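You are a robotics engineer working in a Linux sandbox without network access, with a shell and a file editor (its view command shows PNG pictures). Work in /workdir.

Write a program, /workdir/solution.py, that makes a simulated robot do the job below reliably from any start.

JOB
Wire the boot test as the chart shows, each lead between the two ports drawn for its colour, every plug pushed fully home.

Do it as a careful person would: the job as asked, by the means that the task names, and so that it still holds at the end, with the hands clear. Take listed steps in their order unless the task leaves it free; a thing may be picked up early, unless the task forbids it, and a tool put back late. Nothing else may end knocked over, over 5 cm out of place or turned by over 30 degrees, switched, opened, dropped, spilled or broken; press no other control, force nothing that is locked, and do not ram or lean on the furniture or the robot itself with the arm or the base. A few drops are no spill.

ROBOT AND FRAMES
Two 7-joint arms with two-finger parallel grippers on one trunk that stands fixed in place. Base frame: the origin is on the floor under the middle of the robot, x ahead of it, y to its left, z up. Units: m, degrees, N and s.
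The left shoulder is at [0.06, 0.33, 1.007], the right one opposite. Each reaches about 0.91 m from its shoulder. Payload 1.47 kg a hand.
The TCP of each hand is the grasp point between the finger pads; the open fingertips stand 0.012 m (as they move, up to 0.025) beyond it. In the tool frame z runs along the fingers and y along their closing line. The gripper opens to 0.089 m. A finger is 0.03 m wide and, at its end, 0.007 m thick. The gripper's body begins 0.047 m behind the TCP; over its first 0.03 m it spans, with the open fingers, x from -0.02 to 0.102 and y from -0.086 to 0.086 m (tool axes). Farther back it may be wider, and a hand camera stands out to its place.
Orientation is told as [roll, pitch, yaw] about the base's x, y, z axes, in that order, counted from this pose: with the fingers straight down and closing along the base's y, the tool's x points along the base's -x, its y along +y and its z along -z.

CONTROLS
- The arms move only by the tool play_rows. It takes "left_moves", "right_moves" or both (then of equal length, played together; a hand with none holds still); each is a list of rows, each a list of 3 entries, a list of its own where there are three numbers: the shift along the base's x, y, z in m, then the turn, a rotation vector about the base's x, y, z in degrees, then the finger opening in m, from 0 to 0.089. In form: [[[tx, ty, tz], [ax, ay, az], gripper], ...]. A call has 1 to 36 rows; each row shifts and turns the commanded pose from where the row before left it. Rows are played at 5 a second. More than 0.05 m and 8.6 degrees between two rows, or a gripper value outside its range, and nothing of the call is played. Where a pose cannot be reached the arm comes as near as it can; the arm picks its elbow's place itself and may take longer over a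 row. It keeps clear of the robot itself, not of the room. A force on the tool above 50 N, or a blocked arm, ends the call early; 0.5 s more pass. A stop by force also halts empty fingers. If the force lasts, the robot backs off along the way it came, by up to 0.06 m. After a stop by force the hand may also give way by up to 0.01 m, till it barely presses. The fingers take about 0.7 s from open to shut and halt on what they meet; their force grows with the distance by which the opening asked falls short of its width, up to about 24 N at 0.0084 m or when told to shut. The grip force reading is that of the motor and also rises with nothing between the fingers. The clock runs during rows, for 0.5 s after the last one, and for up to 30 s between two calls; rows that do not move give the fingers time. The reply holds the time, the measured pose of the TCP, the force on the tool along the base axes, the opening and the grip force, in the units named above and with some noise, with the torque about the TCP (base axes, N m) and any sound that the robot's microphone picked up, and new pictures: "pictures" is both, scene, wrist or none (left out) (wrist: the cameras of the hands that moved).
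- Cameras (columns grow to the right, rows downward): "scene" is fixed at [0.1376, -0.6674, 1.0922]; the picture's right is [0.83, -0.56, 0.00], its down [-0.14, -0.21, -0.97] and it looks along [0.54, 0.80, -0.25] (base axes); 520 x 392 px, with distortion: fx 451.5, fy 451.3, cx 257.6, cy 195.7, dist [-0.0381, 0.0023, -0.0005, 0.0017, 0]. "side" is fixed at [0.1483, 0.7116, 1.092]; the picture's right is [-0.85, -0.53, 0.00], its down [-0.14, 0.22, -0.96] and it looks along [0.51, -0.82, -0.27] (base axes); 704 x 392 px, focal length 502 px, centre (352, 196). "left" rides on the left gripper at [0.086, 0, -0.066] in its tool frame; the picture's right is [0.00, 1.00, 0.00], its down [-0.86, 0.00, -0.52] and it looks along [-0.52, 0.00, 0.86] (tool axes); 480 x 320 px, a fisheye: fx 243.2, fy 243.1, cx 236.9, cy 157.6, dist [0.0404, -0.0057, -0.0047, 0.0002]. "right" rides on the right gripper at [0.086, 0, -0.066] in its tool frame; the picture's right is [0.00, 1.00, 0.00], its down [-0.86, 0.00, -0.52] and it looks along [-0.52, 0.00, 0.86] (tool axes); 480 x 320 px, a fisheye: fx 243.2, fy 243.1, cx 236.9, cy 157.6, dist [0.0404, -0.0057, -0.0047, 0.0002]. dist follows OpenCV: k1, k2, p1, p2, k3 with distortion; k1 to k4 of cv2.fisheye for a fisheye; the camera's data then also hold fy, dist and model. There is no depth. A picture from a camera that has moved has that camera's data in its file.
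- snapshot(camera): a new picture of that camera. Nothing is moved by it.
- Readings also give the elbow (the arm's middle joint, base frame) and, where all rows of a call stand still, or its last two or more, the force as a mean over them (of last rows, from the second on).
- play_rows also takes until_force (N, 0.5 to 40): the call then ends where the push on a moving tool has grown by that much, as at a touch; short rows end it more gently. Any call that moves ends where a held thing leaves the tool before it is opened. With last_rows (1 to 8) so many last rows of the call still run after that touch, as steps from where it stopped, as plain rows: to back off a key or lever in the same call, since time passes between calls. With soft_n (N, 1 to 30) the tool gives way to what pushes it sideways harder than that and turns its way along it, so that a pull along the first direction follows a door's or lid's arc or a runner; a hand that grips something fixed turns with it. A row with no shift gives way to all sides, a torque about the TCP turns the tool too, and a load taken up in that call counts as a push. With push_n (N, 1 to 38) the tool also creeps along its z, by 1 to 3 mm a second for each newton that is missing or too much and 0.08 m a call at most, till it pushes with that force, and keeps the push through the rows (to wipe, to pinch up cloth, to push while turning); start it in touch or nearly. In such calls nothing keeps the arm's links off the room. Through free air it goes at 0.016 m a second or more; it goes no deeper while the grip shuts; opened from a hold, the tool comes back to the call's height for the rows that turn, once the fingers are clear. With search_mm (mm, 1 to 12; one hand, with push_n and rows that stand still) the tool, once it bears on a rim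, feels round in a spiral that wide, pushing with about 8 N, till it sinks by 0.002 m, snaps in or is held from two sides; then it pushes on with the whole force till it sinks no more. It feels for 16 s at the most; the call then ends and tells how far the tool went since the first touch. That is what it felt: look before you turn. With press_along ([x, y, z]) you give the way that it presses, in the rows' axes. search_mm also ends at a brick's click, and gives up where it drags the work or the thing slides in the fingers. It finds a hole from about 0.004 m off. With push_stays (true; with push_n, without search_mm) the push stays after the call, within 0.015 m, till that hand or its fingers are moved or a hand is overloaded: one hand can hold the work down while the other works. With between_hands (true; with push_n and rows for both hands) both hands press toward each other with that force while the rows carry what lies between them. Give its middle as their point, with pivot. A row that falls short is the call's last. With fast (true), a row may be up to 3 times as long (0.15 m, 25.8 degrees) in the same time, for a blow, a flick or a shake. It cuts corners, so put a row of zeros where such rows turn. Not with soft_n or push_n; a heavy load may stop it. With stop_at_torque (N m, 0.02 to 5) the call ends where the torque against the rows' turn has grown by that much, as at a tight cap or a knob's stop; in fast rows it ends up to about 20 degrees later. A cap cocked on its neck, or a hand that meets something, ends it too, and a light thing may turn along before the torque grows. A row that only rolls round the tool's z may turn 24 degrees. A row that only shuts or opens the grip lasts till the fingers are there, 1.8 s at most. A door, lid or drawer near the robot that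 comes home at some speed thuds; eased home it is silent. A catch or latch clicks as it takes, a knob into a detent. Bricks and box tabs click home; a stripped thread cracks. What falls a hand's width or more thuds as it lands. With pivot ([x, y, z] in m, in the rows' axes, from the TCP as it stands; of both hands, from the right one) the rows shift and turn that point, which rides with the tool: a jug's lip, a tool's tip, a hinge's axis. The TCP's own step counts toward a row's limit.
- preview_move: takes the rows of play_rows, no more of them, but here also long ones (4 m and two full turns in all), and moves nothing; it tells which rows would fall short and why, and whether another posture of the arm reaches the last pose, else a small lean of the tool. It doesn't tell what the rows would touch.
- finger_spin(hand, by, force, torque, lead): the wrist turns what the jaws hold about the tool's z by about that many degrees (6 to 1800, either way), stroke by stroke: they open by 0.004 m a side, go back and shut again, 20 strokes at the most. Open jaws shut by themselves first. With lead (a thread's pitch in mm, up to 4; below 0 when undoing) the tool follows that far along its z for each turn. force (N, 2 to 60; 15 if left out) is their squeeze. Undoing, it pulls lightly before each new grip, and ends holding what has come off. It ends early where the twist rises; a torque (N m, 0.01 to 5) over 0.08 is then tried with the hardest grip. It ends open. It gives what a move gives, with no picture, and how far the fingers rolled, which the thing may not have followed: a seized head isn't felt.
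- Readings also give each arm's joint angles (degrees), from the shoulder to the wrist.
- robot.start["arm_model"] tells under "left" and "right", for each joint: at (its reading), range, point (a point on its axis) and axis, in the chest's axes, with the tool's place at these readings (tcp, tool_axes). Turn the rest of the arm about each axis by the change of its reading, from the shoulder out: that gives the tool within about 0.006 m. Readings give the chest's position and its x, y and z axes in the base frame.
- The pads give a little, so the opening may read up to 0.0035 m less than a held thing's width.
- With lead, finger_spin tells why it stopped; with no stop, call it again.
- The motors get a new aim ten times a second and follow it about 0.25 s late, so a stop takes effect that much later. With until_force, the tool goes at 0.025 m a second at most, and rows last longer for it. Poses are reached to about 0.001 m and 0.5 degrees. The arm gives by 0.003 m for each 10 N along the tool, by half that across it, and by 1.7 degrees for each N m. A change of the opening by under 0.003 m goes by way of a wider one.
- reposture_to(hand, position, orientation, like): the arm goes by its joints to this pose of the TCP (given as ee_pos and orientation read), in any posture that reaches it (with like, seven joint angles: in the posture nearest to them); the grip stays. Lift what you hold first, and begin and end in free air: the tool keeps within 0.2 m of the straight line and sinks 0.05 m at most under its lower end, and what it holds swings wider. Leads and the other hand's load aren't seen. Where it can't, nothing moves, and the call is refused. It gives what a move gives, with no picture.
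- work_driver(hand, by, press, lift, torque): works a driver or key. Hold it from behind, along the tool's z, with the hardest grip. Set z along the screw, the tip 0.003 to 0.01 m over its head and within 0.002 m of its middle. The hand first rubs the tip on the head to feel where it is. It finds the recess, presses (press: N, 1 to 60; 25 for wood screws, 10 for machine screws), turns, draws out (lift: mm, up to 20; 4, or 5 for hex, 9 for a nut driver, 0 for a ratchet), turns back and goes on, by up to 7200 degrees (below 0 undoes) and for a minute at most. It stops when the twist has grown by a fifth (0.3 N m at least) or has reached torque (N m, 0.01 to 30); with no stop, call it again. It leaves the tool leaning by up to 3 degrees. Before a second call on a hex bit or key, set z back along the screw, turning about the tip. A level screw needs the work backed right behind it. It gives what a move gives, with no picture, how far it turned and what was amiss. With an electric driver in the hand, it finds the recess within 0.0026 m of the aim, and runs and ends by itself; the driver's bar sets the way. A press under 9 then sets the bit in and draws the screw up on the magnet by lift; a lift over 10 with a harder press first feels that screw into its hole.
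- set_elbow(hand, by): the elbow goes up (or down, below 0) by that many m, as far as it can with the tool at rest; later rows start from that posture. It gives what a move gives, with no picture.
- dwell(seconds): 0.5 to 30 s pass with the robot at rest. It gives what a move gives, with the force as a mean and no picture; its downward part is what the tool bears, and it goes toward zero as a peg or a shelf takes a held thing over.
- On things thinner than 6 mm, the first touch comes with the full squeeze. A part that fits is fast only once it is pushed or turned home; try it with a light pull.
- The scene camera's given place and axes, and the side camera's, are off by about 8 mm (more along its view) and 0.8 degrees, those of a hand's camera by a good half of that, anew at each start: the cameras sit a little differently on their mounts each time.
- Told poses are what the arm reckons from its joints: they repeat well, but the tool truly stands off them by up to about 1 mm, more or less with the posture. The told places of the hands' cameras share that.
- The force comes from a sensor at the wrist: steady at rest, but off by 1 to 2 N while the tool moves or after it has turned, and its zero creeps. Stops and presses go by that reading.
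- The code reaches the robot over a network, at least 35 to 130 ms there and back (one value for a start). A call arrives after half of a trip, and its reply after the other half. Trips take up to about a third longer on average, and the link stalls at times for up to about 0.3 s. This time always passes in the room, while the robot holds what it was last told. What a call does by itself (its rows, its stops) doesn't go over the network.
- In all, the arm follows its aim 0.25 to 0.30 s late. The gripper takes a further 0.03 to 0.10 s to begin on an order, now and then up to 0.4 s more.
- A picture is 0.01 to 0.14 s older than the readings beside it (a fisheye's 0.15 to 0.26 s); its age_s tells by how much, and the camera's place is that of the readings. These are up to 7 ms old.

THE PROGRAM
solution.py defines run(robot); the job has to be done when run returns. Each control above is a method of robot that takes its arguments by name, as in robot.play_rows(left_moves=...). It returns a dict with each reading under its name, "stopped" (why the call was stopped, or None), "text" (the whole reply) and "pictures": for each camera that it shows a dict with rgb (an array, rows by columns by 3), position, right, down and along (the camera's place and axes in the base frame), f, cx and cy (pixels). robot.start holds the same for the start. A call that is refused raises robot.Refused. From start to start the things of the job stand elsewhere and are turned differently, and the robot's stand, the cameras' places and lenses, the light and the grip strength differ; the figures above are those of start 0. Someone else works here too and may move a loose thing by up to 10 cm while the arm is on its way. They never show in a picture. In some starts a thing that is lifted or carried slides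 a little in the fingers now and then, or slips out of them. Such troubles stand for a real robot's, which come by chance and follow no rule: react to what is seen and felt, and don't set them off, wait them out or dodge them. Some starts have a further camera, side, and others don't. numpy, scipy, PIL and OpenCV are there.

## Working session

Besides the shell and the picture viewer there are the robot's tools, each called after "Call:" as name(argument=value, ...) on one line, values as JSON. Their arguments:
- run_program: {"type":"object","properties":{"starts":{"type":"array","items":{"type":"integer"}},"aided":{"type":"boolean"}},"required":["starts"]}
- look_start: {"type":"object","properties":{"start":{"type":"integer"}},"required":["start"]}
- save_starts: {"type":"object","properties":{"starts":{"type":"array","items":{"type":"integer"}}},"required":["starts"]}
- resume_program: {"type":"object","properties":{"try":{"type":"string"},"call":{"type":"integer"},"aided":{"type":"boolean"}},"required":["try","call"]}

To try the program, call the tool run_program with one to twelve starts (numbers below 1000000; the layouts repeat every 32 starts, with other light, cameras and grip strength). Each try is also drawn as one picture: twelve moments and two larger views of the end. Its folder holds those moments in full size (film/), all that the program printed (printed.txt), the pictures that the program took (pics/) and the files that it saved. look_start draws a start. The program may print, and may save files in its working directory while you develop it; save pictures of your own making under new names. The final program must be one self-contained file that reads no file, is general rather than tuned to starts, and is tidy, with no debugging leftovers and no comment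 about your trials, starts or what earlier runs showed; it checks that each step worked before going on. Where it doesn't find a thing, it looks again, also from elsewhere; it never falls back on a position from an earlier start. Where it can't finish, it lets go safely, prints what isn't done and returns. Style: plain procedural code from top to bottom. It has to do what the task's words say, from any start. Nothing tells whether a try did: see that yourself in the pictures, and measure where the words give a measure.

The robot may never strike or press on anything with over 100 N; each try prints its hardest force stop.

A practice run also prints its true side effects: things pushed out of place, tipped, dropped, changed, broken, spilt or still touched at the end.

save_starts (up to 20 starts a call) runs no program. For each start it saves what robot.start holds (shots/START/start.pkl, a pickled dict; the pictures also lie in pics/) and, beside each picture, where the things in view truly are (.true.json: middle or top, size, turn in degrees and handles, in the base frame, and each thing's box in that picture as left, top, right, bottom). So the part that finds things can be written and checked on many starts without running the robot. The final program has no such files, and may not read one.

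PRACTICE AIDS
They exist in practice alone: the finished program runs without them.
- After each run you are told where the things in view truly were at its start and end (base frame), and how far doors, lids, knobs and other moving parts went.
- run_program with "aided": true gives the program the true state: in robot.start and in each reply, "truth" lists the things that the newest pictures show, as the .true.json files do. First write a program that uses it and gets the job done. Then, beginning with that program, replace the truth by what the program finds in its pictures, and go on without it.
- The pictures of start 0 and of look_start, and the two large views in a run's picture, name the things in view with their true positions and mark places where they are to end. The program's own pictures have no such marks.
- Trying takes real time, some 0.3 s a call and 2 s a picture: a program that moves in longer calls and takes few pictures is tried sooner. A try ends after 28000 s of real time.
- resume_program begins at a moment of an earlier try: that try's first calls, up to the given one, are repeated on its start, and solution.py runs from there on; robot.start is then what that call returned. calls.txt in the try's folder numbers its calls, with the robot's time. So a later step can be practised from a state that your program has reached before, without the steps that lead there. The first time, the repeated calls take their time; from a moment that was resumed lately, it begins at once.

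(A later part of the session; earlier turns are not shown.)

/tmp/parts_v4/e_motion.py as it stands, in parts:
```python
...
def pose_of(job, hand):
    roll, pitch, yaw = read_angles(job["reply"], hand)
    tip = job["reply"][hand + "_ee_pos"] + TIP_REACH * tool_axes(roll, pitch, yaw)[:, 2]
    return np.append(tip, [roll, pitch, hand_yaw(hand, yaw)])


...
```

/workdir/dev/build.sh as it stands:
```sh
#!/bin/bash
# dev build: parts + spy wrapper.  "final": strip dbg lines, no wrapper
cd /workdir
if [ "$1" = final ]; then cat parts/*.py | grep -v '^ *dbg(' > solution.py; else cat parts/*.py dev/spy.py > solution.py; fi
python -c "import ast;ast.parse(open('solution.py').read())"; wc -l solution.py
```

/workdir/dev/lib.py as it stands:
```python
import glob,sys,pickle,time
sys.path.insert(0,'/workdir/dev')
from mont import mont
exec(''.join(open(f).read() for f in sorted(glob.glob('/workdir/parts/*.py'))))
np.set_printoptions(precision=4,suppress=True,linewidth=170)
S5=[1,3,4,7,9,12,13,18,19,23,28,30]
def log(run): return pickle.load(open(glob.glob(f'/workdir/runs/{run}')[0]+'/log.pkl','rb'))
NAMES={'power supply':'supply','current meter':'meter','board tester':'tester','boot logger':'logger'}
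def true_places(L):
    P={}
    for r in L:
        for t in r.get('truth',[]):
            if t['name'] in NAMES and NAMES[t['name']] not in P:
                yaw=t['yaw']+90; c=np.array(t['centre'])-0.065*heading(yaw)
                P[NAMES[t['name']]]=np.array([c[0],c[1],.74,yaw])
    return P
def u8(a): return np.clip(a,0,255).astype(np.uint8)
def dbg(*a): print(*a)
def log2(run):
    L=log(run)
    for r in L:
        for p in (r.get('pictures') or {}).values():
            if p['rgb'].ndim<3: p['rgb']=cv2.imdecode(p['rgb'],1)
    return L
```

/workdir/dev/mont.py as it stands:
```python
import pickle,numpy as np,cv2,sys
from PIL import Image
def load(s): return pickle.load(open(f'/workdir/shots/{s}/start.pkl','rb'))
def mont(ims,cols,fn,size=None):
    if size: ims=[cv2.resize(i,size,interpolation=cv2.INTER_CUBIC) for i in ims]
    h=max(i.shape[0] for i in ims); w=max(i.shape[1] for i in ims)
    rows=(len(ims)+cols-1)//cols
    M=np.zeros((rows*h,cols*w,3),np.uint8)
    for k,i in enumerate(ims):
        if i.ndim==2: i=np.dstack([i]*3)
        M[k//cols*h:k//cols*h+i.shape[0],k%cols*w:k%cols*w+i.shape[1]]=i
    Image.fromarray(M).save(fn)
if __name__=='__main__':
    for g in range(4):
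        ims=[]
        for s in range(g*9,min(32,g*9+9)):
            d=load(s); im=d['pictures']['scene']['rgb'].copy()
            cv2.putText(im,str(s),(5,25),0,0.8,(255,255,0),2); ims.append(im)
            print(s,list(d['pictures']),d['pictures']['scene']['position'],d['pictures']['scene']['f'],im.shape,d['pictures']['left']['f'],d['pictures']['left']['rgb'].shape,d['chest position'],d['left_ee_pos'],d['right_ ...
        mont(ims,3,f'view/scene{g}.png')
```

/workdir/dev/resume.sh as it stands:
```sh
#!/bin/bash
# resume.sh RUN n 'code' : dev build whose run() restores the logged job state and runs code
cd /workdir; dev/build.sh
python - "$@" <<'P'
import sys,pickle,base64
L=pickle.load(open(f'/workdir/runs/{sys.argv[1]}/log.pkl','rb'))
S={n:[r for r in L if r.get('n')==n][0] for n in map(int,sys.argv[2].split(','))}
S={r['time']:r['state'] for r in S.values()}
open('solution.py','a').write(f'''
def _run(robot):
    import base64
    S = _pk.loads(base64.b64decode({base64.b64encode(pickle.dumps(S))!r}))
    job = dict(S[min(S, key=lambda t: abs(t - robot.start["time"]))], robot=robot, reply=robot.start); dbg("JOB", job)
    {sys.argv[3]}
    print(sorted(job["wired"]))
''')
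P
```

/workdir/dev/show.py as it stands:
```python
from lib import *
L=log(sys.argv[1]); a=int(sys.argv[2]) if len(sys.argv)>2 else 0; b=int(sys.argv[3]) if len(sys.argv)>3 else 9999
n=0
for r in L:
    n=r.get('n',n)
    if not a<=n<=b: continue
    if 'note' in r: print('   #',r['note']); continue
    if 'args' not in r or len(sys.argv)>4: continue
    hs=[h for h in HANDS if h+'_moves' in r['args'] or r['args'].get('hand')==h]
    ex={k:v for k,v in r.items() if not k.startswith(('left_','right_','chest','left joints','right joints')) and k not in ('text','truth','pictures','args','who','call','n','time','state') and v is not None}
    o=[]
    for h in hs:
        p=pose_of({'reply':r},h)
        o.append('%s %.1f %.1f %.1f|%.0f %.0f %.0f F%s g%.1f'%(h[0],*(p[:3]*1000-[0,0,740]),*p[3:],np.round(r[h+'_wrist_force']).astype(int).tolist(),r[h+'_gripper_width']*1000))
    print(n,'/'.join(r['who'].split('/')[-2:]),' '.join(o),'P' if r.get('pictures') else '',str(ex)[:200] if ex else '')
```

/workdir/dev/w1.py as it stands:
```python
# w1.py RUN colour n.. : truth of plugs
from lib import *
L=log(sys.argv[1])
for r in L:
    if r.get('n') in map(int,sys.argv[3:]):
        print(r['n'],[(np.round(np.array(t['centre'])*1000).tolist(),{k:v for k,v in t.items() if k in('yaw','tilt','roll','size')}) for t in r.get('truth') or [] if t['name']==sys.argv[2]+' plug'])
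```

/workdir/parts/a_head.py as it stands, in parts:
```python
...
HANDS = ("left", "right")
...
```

```bash
cd /workdir; python dev/show.py 020_start108 1 20 | cut -c1-150; sed -i 's/; dbg("JOB", job)$/; dbg("JOB", job)\n    for h in job["held"].values(): h["shape"] = [s for s in (BANANA, DATA, CABLE) if s["width"] == h["shape"]["width"]][0]/' dev/resume.sh; dev/resume.sh 018_start108 108,186,232 '(hand, hold), = job["held"].items(); print(insert(job, hand, home_pose(job, hand, hold)))'; cd dev; python w1.py 020_start108 red 8 9 10 11 12 13 14 15 16 | sed "s/'size': \[0.014, 0.012, 0.046\], //g" | cut -c55-
```

```text
1 look/move l 652.3 90.1 36.3|-0 0 0 F[0, 0, 0] g13.7 P 
   # inhand left meter IN [-0.0, 0.0, 0.0] [-1.5, -0.1, 4.7] -90.0 99 0.0137
   # port meter IN 0.5685 [-1.102, 0.219]
2 insert/move l 652.7 89.3 36.3|0 -0 0 F[0, 0, 0] g13.7  
3 insert/push_home l 666.0 88.9 36.2|0 -0 0 F[-1, 0, 0] g13.7  {'stopped': "stopped in row 7 (left hand): the force on the tool changed by as much as 
   # push 12.3 0.9 set()
4 push_home/advance l 666.2 88.8 36.2|0 0 0 F[-8, 1, 2] g13.7  
   # push 12.2 7.8 set()
5 push_home/advance l 666.2 88.7 36.1|0 0 0 F[-16, 3, 5] g13.7  
   # push 12.1 15.5 set()
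6 push_home/advance l 666.1 88.8 35.9|0 0 0 F[-3, -1, -2] g13.7  
7 push_home/advance l 664.2 89.3 37.2|0 -0 0 F[0, 0, 0] g13.7  
   # NOSNAP -0.3
8 insert/move l 652.2 89.4 32.4|-0 0 0 F[0, 0, 0] g13.7  
9 insert/push_home l 671.1 88.9 29.1|0 1 -0 F[2, -1, -1] g13.7  {'stopped': "stopped in row 10 (left hand): the force on the tool changed by as much a
   # push 7.2 -1.7 set()
10 push_home/advance l 671.2 88.9 29.1|0 1 -0 F[-5, 2, 2] g13.7  
   # push 7.2 5.4 set()
11 push_home/advance l 672.4 88.9 29.6|0 1 -0 F[-10, 2, 4] g13.7  
   # push 6.0 9.9 set()
12 push_home/advance l 674.6 88.8 29.7|0 1 -0 F[-10, 2, 4] g13.7  
   # push 3.7 10.0 set()
13 push_home/advance l 674.5 88.8 29.9|0 2 -0 F[-16, 3, 5] g13.7  
   # push 3.8 15.8 set()
14 push_home/advance l 674.8 88.7 29.8|0 2 -0 F[-23, 4, 7] g13.7  
   # push 3.6 22.6 set()
15 push_home/advance l 675.0 88.9 29.6|0 1 -0 F[1, -2, -3] g13.7  
16 push_home/advance l 675.0 89.0 29.7|0 1 -0 F[6, -3, -4] g13.7  
   # NOSNAP -5.5971
17 release/grip l 674.9 89.0 29.8|0 1 -0 F[0, 0, 0] g24.4  
18 release/move l 675.7 90.3 101.7|0 1 -0 F[0, 0, 0] g24.4  
   # cpu 0.1331
1422 solution.py
, ([665.0, 90.0, 782.0], {'yaw': -90.0, 'tilt': 99})]
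, ([684.0, 89.0, 779.0], {'yaw': -90.0, 'tilt': 99})]
), ([684.0, 89.0, 779.0], {'yaw': -90.0, 'tilt': 99})]
), ([685.0, 89.0, 779.0], {'yaw': -90.0, 'tilt': 99})]
), ([687.0, 89.0, 779.0], {'yaw': -90.0, 'tilt': 99})]
), ([687.0, 89.0, 779.0], {'yaw': -90.0, 'tilt': 98})]
), ([688.0, 89.0, 779.0], {'yaw': -90.0, 'tilt': 98})]
), ([688.0, 89.0, 779.0], {'yaw': -90.0, 'tilt': 99})]
), ([688.0, 89.0, 779.0], {'yaw': -90.0, 'tilt': 99})]
```

Call:
resume_program(try="018_start108", call=108, aided=true)

```text
start 108: the program ran to its end; ended at 369 s after 72 calls; force stops 0; side effects: bt red lead b is still touched; picture: runs/021_start108/film.png
truly, at the start (base frame, m): red lead middle [0.644, 0.052, 0.743]; red plug middle [0.633, 0.217, 0.746], turned 1.0 degrees; red plug middle [0.673, -0.111, 0.75], turned -165.0 degrees; yellow lead middle [0.672, -0.102, 0.742]; yellow plug middle [0.675, 0.064, 0.746], turned -1.0 degrees; yellow plug middle [0.668, -0.268, 0.746], turned 179.0 degrees; white lead middle [0.626, -0.04, 0.742]; white plug middle [0.607, 0.122, 0.744], turned 8.0 degrees; white plug middle [0.649, -0.2, 0.744], turned -169.0 degrees; black lead middle [0.574, -0.056, 0.742]; black plug middle [0.584, 0.189, 0.746], turned -2.0 degrees; black plug middle [0.564, -0.302, 0.746], turned 178.0 degrees; power supply middle [0.765, 0.195, 0.795], turned -90.0 degrees; current meter middle [0.765, 0.062, 0.788], turned -90.0 degrees
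truly, at the end (base frame, m): red lead middle [0.593, 0.145, 0.757]; red plug middle [0.693, 0.167, 0.782], turned -90.0 degrees; red plug middle [0.653, 0.082, 0.791], turned -115.0 degrees; yellow lead middle [0.672, -0.102, 0.742]; yellow plug middle [0.675, 0.065, 0.746], turned -2.0 degrees; yellow plug middle [0.668, -0.268, 0.746], turned 178.0 degrees; white lead middle [0.51, -0.217, 0.742]; white plug middle [0.524, -0.055, 0.744], turned -7.0 degrees; white plug middle [0.501, -0.379, 0.744], turned 176.0 degrees; black lead middle [0.568, -0.048, 0.742]; black plug middle [0.517, 0.194, 0.746], turned 12.0 degrees; black plug middle [0.618, -0.29, 0.746], turned -168.0 degrees; current meter middle [0.766, 0.062, 0.788], turned -90.0 degrees; power supply middle [0.765, 0.195, 0.795], turned -90.0 degrees; back rest middle [0.725, 0.425, 0.79], turned -90.0 degrees; board tester middle [0.765, -0.091, 0.782], turned -90.0 degrees
False
['supply +']
```

```bash
cd /workdir/dev; cat > w2.py <<'E'
# w2.py RUN colour a b : hand pose, force and nearest plug truth
from lib import *
for r in log(sys.argv[1]):
    if 'args' in r and int(sys.argv[3])<=r['n']<=int(sys.argv[4]):
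        h=[h for h in HANDS if h+'_moves' in r['args']][-1]; p=pose_of({'reply':r},h)
        T=[t for t in r.get('truth') or [] if t['name']==sys.argv[2]+' plug']
        t=min(T,key=lambda t:np.linalg.norm(t['centre']-p[:3])) if T else None
        print(r['n'],r['who'].split('/')[-1][:5],'%.1f %.1f %.1f|%.0f %.0f %.0f'%(*(p[:3]*1000-[0,0,740]),*p[3:]),np.round(r[h+'_wrist_force']).astype(int).tolist(),np.round(np.array(r[h+'_ft_torque'])*100).astype(int).tolist(),t and (np.round(np.array(t['centre'])*1000-[0,0,740]).astype(int).tolist(),round(t['yaw']+90),t['tilt']-90),r.get('heard') or '')
E
python w2.py 021_start108 red 1 40
```

```text
1 move 645.7 89.1 41.1|20 0 0 [0, -2, 2] [16, -7, -2] ([664, 87, 46], -1, 2) 
2 move 645.5 89.9 41.3|20 0 0 [-1, -2, 3] [19, -9, -3] ([663, 88, 47], -1, 2) 
3 push_ 659.5 89.9 40.7|20 0 0 [-1, 0, 0] [0, 0, 0] ([677, 88, 46], -2, 3) 
4 advan 659.8 90.1 40.4|20 -0 0 [-8, -4, 3] [-3, 4, -10] ([677, 88, 46], -2, 4) 
5 advan 660.1 90.8 39.0|20 0 0 [-11, -4, 2] [-3, 9, -7] ([677, 88, 46], -3, 5) 
6 advan 660.8 92.0 37.8|20 1 0 [-14, -3, 2] [-2, 12, -5] ([678, 89, 45], -4, 7) 
7 advan 660.6 91.7 38.1|20 0 0 [-4, 1, -2] [2, 11, 5] ([678, 89, 45], -4, 7) 
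8 advan 660.8 90.5 39.5|20 -0 0 [-2, 0, 0] [2, 7, 4] ([678, 88, 47], -4, 7) 
9 move 645.3 90.4 38.9|20 -0 0 [0, 0, 0] [2, 1, 0] ([662, 88, 46], -4, 8) 
10 push_ 661.0 90.5 38.1|20 -0 0 [-1, 0, 0] [0, -1, -1] ([678, 88, 45], -4, 8) 
11 advan 661.1 90.6 38.2|20 0 -0 [-8, -4, 3] [-4, -2, -11] ([678, 88, 45], -4, 8) 
12 advan 661.4 91.0 36.5|20 0 -0 [-11, -3, 2] [-5, 3, -7] ([678, 88, 45], -6, 10) 
13 advan 661.3 90.2 37.3|20 0 0 [-2, 1, -1] [-1, 5, 5] ([678, 87, 45], -5, 10) 
14 advan 660.5 89.4 38.4|20 0 0 [0, 0, 0] [-7, -3, -1] ([677, 86, 47], -6, 10) 
15 move 645.1 88.3 44.1|20 0 0 [0, 0, 0] [2, 0, 0] ([662, 85, 52], -5, 10) 
16 push_ 661.5 87.9 44.8|20 0 0 [-1, 0, 0] [-2, 0, -1] ([678, 85, 53], -6, 11) 
17 advan 661.7 88.3 44.7|20 0 -0 [-8, -4, 2] [-4, 0, -13] ([678, 85, 53], -6, 11) 
18 advan 662.5 88.9 43.1|20 1 -0 [-11, -3, 1] [0, 4, -8] ([679, 86, 52], -7, 13) 
19 advan 663.1 90.2 40.8|20 1 -0 [-11, 0, -1] [-1, 12, 2] ([679, 86, 51], -9, 16) 
20 advan 664.0 90.8 39.5|20 1 -0 [-15, -2, -2] [-2, 14, -4] ([679, 87, 50], -10, 19) 
21 advan 665.3 91.6 37.5|20 1 -0 [-16, -1, -3] [0, 17, 0] ([680, 87, 49], -12, 22) 
22 advan 666.6 92.3 35.9|20 2 -0 [-17, 0, -4] [0, 18, 1] ([680, 88, 48], -13, 25) 
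23 advan 670.6 92.7 34.5|20 1 -0 [-16, 1, -5] [0, 10, 0] ([682, 88, 49], -17, 32) 
24 advan 673.2 93.7 32.1|20 2 0 [-15, 2, -7] [4, 11, 5] ([684, 88, 48], -19, 36) 
25 advan 676.0 94.1 30.3|20 2 0 [-15, 4, -8] [-2, 8, 6] ([685, 88, 47], -21, 41) 
26 advan 679.4 94.7 29.8|20 1 -0 [-17, 2, -7] [-1, -13, -24] ([687, 89, 47], -23, 46) 
27 advan 684.1 95.5 31.8|20 0 -1 [-27, -4, 1] [-11, -81, -95] ([689, 89, 50], -26, 51) 
28 advan 681.2 90.7 34.9|20 0 -0 [-7, 1, -4] [10, -19, -24] ([686, 84, 53], -26, 51) 
29 advan 680.0 89.3 37.6|20 0 -0 [-3, 0, -2] [0, 0, 0] ([685, 83, 56], -25, 51) 
30 move 647.8 90.6 35.9|20 -0 -0 [0, 0, 0] [0, 1, 0] ([652, 84, 54], -25, 52) 
31 push_ 677.4 91.8 35.0|20 0 0 [0, 0, 0] [-3, 2, 1] ([682, 85, 53], -25, 51) 
32 advan 680.3 92.1 35.0|20 -0 -0 [-4, -2, 1] [-1, -7, -6] ([685, 86, 53], -25, 52) 
33 advan 681.3 92.8 34.7|20 -0 -0 [-12, -4, 3] [-20, -40, -51] ([686, 86, 53], -26, 52) 
34 advan 682.3 94.4 35.1|20 -0 -1 [-15, -3, 3] [-18, -57, -75] ([687, 88, 53], -26, 52) 
35 advan 683.2 96.3 34.7|20 -1 -1 [-19, -2, 3] [-10, -74, -103] ([687, 90, 53], -27, 53) 
36 advan 684.1 96.7 34.6|20 -1 -1 [-31, -6, 6] [-31, -113, -153] ([688, 90, 53], -27, 53) 
37 advan 681.9 89.1 37.1|20 0 0 [0, 0, 0] [-2, 3, 1] ([686, 82, 55], -25, 52) 
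38 advan 679.1 89.0 36.8|20 0 0 [0, 0, 0] [-1, 2, 1] ([684, 82, 55], -25, 52) 
39 move 645.6 93.4 40.8|20 0 0 [0, 0, 0] [-2, 2, 1] ([650, 87, 59], -25, 52) 
40 push_ 677.2 93.0 40.9|20 -0 0 [0, 0, 0] [-1, -3, 0] ([682, 87, 59], -25, 52) 
```

```bash
cd /workdir; wc -l parts/*; cat dev/build.sh; cat dev/resume.sh
```

```text
  117 parts/a_head.py
  106 parts/b_geometry.py
  112 parts/c_panels.py
  172 parts/d_leads.py
  113 parts/e_motion.py
   78 parts/f_calibrate.py
  182 parts/g_grasps.py
  151 parts/h_order.py
  227 parts/i_handling.py
   58 parts/j_check.py
   62 parts/k_main.py
 1378 total
#!/bin/bash
# dev build: parts + spy wrapper.  "final": strip dbg lines, no wrapper
cd /workdir
if [ "$1" = final ]; then cat parts/*.py | grep -v '^ *dbg(' > solution.py; else cat parts/*.py dev/spy.py > solution.py; fi
python -c "import ast;ast.parse(open('solution.py').read())"; wc -l solution.py
#!/bin/bash
# resume.sh RUN n 'code' : dev build whose run() restores the logged job state and runs code
cd /workdir; dev/build.sh
python - "$@" <<'P'
import sys,pickle,base64
L=pickle.load(open(f'/workdir/runs/{sys.argv[1]}/log.pkl','rb'))
S={n:[r for r in L if r.get('n')==n][0] for n in map(int,sys.argv[2].split(','))}
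S={r['time']:r['state'] for r in S.values()}
open('solution.py','a').write(f'''
def _run(robot):
    import base64
    S = _pk.loads(base64.b64decode({base64.b64encode(pickle.dumps(S))!r}))
    job = dict(S[min(S, key=lambda t: abs(t - robot.start["time"]))], robot=robot, reply=robot.start); dbg("JOB", job)
    for h in job["held"].values(): h["shape"] = [s for s in (BANANA, DATA, CABLE) if s["width"] == h["shape"]["width"]][0]
    {sys.argv[3]}
    print(sorted(job["wired"]))
''')
P
```

```bash
cd /workdir; cat parts/i_handling*
```

```text
# ---------------------------------------------------------------- handling the leads

def make_way(job, hand, goal):
    """Takes the other hand, if it is empty, well away from where this one is to go."""
    other = HANDS[1 - HANDS.index(hand)]
    if other not in job["held"] and SIDE[other] * (pose_of(job, other)[1] - goal[1]) < 0.27:
        x, _, z = row_middle(job["places"]) + [-0.13, 0, CRUISE]
        cruise(job, {other: np.array([x, goal[1] + SIDE[other] * 0.29, z, 0, 0, SIDE[other] * 45])})


def release(job, hand):
    """Opens the fingers a little and draws them off the plug."""
    hold = job["held"].pop(hand, None)
    grip(job, hand, hold["shape"]["width"] + 0.01 if hold else 0.026)
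    move(job, {hand: backed(pose_of(job, hand), 0.07)}, step=0.02)


def look_closely(job, hand, grasp):
    """Hovers over a grip, higher if the lead has moved or isn't seen; gives the grip as seen from there, or None."""
    for height in (0.065, 0.085, 0.11):
        hover, expected, colour = {hand: backed(grasp["pose"], height)}, grasp["at"], grasp["colour"]
        make_way(job, hand, grasp["pose"])
        job["opening"][hand] = 0.05
        cruise(job, hover)
        plan = map_bench(job, look(job, hover), grasp["pose"][:3] - 0.14, (280, 280), level=0.0065)
        if grasp["shape"] is CABLE:
            dbg("cable", read_plan(plan, distance_to(plan["leads"][colour]), [grasp["pose"]]))
            return grasp if read_plan(plan, distance_to(plan["leads"][colour]), [grasp["pose"]])[0] < 0.004 else None
        plugs = [plug for plug in find_plugs(plan, colour) if np.linalg.norm(plug["at"] - expected) < 0.03]
        dbg("close", hand, [(p["at"].round(4).tolist(), round(float(p["yaw"]), 1), round(float(p["score"]), 2)) for p in plugs])
        if plugs:
            grasp = grasp_on_plug(job, plan, hand, dict(plugs[0], port=grasp["port"], slant=grasp["slant"]), True)
            dbg("grasp", grasp and (grasp["pose"][3:].round().tolist(), grasp["lift"], round(grasp["opening"], 3), round(grasp["cost"])))
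            if not grasp or np.linalg.norm(grasp["at"] - expected) < 0.008 and abs(grasp["pose"] - hover[hand])[5] < 20:
                return grasp
    return None


def pinch(job, hand, grasp):
    """Lowers the fingers round a lead and shuts them; gives their opening, or 0 if they didn't get down."""
    pose = grasp["pose"]
    job["opening"][hand] = grasp["opening"]
    if move(job, {hand: backed(pose, 0.055)}) and move(job, {hand: backed(pose, 0.02)}, step=0.005, until_force=10):
        # Pressing on the bench brings the fingers low enough for a thin cable, or for a rolled grip.
        press = 0.002 * (grasp["shape"] is CABLE) + 0.00018 * abs(pose[3] - grasp["slant"])
        play(job, {hand: shifted(pose, -press * UP)}, step=0.004, until_force=16)
    dbg("landed", (pose_of(job, hand) - pose)[:3] * 1000)
    off = pose_of(job, hand) - pose
    return grip(job, hand, 0.0) if max(np.linalg.norm(off[:2]), off[2]) < 0.0035 else 0


def take(job, hand, planned):
    """Grips a lead that lies on the bench; tells whether it is held well."""
    shape, slants = planned["shape"], [0]
    while slants:
        grasp = look_closely(job, hand, dict(planned, slant=slants.pop(0)))
        if not grasp:
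            break
        width = pinch(job, hand, grasp)
        if shape["gripped"] < width < shape["width"] + 0.0015:
            pose = pose_of(job, hand)
            offset = tool_axes(*pose[3:]).T @ (grasp["at"] - pose[:3])
            job["held"][hand] = dict(grasp, offset=offset * [1, 0, 1])
            return True
        dbg("WIDTH", width, grasp["slant"])
        release(job, hand)
        if shape is DATA and width > shape["width"] and not grasp["slant"]:
            # A flat plug that its cable holds aslant reads too wide, so the hand is rolled to meet its sides.
            slants = [-16, 16] if grasp["port"] == WIRING[grasp["colour"]][0] else [16, -16]
    dbg("MISS", hand)
    job["tried"].append(planned["at"])
    return False


def lift_clear(job, under):
    """Lifts a lead by both ends. If it lies under a wired loop, it is first drawn out."""
    height, out = (0.025, 0.205) if under else (0.05, 0.09)
    front = job["places"]["meter"][0] - out
    poses = {hand: pose_of(job, hand) for hand in HANDS}
    goals = {hand: at_height(job, np.append(min(pose[0], front), pose[1:]), height) for hand, pose in poses.items()}
    return raise_hands(job, HANDS, height) and move(job, goals, step=0.02) and raise_hands(job, HANDS, 0.11)


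def drag(job, plan, lead, earlier, under):
    """Takes a lead that one hand holds to a better place; if its ends are close together, plugs that one in."""
    (hand, hold), = job["held"].items()
    span = SPANS[hold["colour"]]
    tails = [plug["at"] for plug in lead["plugs"] if plug["port"] != hold["port"]]
    tail = tails[0] if tails else hold["at"] - span * heading(hold["yaw"])
    if len(open_ports(job, hold["colour"])) == 2 and np.linalg.norm(tail - hold["at"]) > 0.6 * span:
        job["tried"].append(hold["at"])
        goals = berth_for_pull(job, plan, hand, earlier, tail)
        make_way(job, hand, goals[hand])
        if raise_hands(job, [hand], 0.02 if under else 0.05 if hold["shape"] is CABLE else 0.13):
            set_down(job, goals)
    elif raise_hands(job, [hand], 0.07):
        plug_in(job)


def set_down(job, goals):
    """Carries the held plugs level to above their goals, and lays them there."""
    move(job, {hand: shifted(goal, (pose_of(job, hand) - goal)[2] * UP) for hand, goal in goals.items()}, step=0.02)
    move(job, {hand: shifted(goal, 0.018 * UP) for hand, goal in goals.items()}, step=0.02)
    play(job, goals, step=0.004, until_force=8)
    for hand in goals:
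        release(job, hand)


def line_up(job, hand, home):
    """Brings a plug before its port. If the other hand holds the lead's other end, it waits alongside."""
    before = shifted(home, -0.05 * heading(home[5]))
    goals = {hand: before}
    for other, hold in job["held"].items():
        if other != hand:
            apart = max(HANDS_APART, abs(port_point(job, hold["port"])[1] - before[1]))
            beside = np.append(before[:3] + [0, SIDE[other] * apart, 0.03], [0, hold["pitch"], SIDE[other] * 10])
            waits = [beside - [back, 0, 0, 0, lean, 0] for back, lean in ((0.02, 0), (0.04, 8), (0.06, 16))]
            goals[other] = next((wait for wait in waits if in_reach(job, other, wait)), waits[-1])
    make_way(job, hand, before)
    above = {each: shifted(goal, [-0.03, 0, 0.045]) for each, goal in goals.items()}
    return move(job, above, step=0.02) and move(job, goals, step=0.02)


def port_is_ahead(job, view, port):
    """Whether a port shows between the fingers where it is expected."""
    name, right = PORTS[port]
    scores = match_panel(view, name, job["places"][name], (right, PORT_HEIGHT + 2, 6, 10), 0.4, (6, 6))
    score, cell = peak(scores)
    dbg("port", port, float(score), 0.4 * (cell - np.array(scores.shape) // 2))
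    return score > 0.3 and 0.4 * np.abs(cell - np.array(scores.shape) // 2).max() < 3


def push_home(job, hand, home):
    """Pushes the held plug on in small steps till it snaps or is blocked; tells whether the port holds it."""
    ahead, pin = heading(home[5]), job["held"][hand]["shape"]["pin"]
    at_rest = np.array(job["reply"][hand + "_wrist_force"])

    def push():
        return (at_rest - job["reply"][hand + "_wrist_force"]) @ ahead

    def short():
        return (home - pose_of(job, hand))[:3] @ ahead

    def advance(distance):
        give = 0.15 * MM * (job["reply"][hand + "_wrist_force"] - at_rest + push() * ahead)
        play(job, {hand: shifted(pose_of(job, hand), distance * ahead + give)}, step=0.002)

    job["heard"].discard("snap")
    play(job, {hand: shifted(home, 0.006 * ahead)}, step=0.003, until_force=7)
    deepest = short() - pin - 0.002
    for _ in range(12):
        dbg("push", round(short() * 1000, 1), round(push(), 1), job["heard"])
        blocked = push() > (11 if short() > 0.009 else 20)
        if "snap" in job["heard"] or hand not in job["held"] or blocked or short() < deepest:
            break
        advance(0.003)
    advance(-0.35 * MM * max(push(), 0))
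    if "snap" in job["heard"]:
        return True
    advance(-0.003)
    dbg("NOSNAP", push())
    return push() < -3


def insert(job, hand, home):
    """Puts a plug that is lined up into its port; if it meets the panel, it feels for the port round that spot."""
    port = job["held"][hand]["port"]
    clear = -(job["held"][hand]["shape"]["pin"] + 0.01) * heading(home[5])
    view, = look(job, {hand: shifted(home, clear)})
    dbg("INHAND", hand, job["held"].get(hand))
    if port_is_ahead(job, view, port) or job["doubts"].count(port) >= 2:
        job["entered"].add(port)
        for aside, down in FEELS:
            aim = shifted(home, MM * tool_axes(*home[3:]) @ [0, aside, down])
            if hand not in job["held"] or not move(job, {hand: shifted(aim, clear)}, step=0.008):
                break
            if push_home(job, hand, aim):
                job["wired"].add(port)
                release(job, hand)
                return True
    else:
        dbg("DOUBT")
        job["doubts"].append(port)
    move(job, {hand: shifted(pose_of(job, hand), clear)}, step=0.008)
    return False


def plug_in(job):
    """Plugs in what the hands hold, as far as they reach its ports and nothing goes amiss."""
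    for hand, hold in list(job["held"].items()):
        home = home_pose(job, hand, hold)
        if home is not None and not (hand in job["held"] and line_up(job, hand, home) and insert(job, hand, home)):
            return


def lay_aside(job, plan, colour, earlier):
    """Lays down what the hands still hold, to be taken afresh."""
    raise_hands(job, job["held"], 0.08)
    if len(job["held"]) == 2:
        set_down(job, berth_for_pair(job, plan, colour, earlier))
    for hand, hold in list(job["held"].items()):
        wish, yaw = pose_of(job, hand)[:3], pose_of(job, hand)[5] - hold["flip"]
        if len(open_ports(job, colour)) == 1:
            # Turned toward its wired end, since the cable springs back.
            wish = port_point(job, hold["port"], 150 if hold["flip"] else 115)
            yaw = -30 if hold["port"] == WIRING[colour][0] else 30
        goals = berth_for_plug(job, plan, hand, wish, yaw)
        make_way(job, hand, goals[hand])
        set_down(job, goals)


def handle(job, plan, colour, lead, earlier):
    """Takes a lead up and wires it; or, if leads are named that come earlier, lays it out of their way."""
    dbg("HANDLE", colour, earlier, "".join(h[0] + "c" * (g["shape"] is CABLE) for h, g in lead["grasps"].items()))
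    if not all(take(job, hand, grasp) for hand, grasp in lead["grasps"].items()):
        for hand in list(job["held"]):
            release(job, hand)
        return
    job["shifts"][colour] += earlier is not None
    under = read_plan(plan, plan["loops"] * 1.0, lead["line"]).any()
    if len(job["held"]) == 1:
        drag(job, plan, lead, earlier or (), under)
    elif job["held"] and lift_clear(job, under) and earlier is None:
        plug_in(job)
    lay_aside(job, plan, colour, earlier or ())
```

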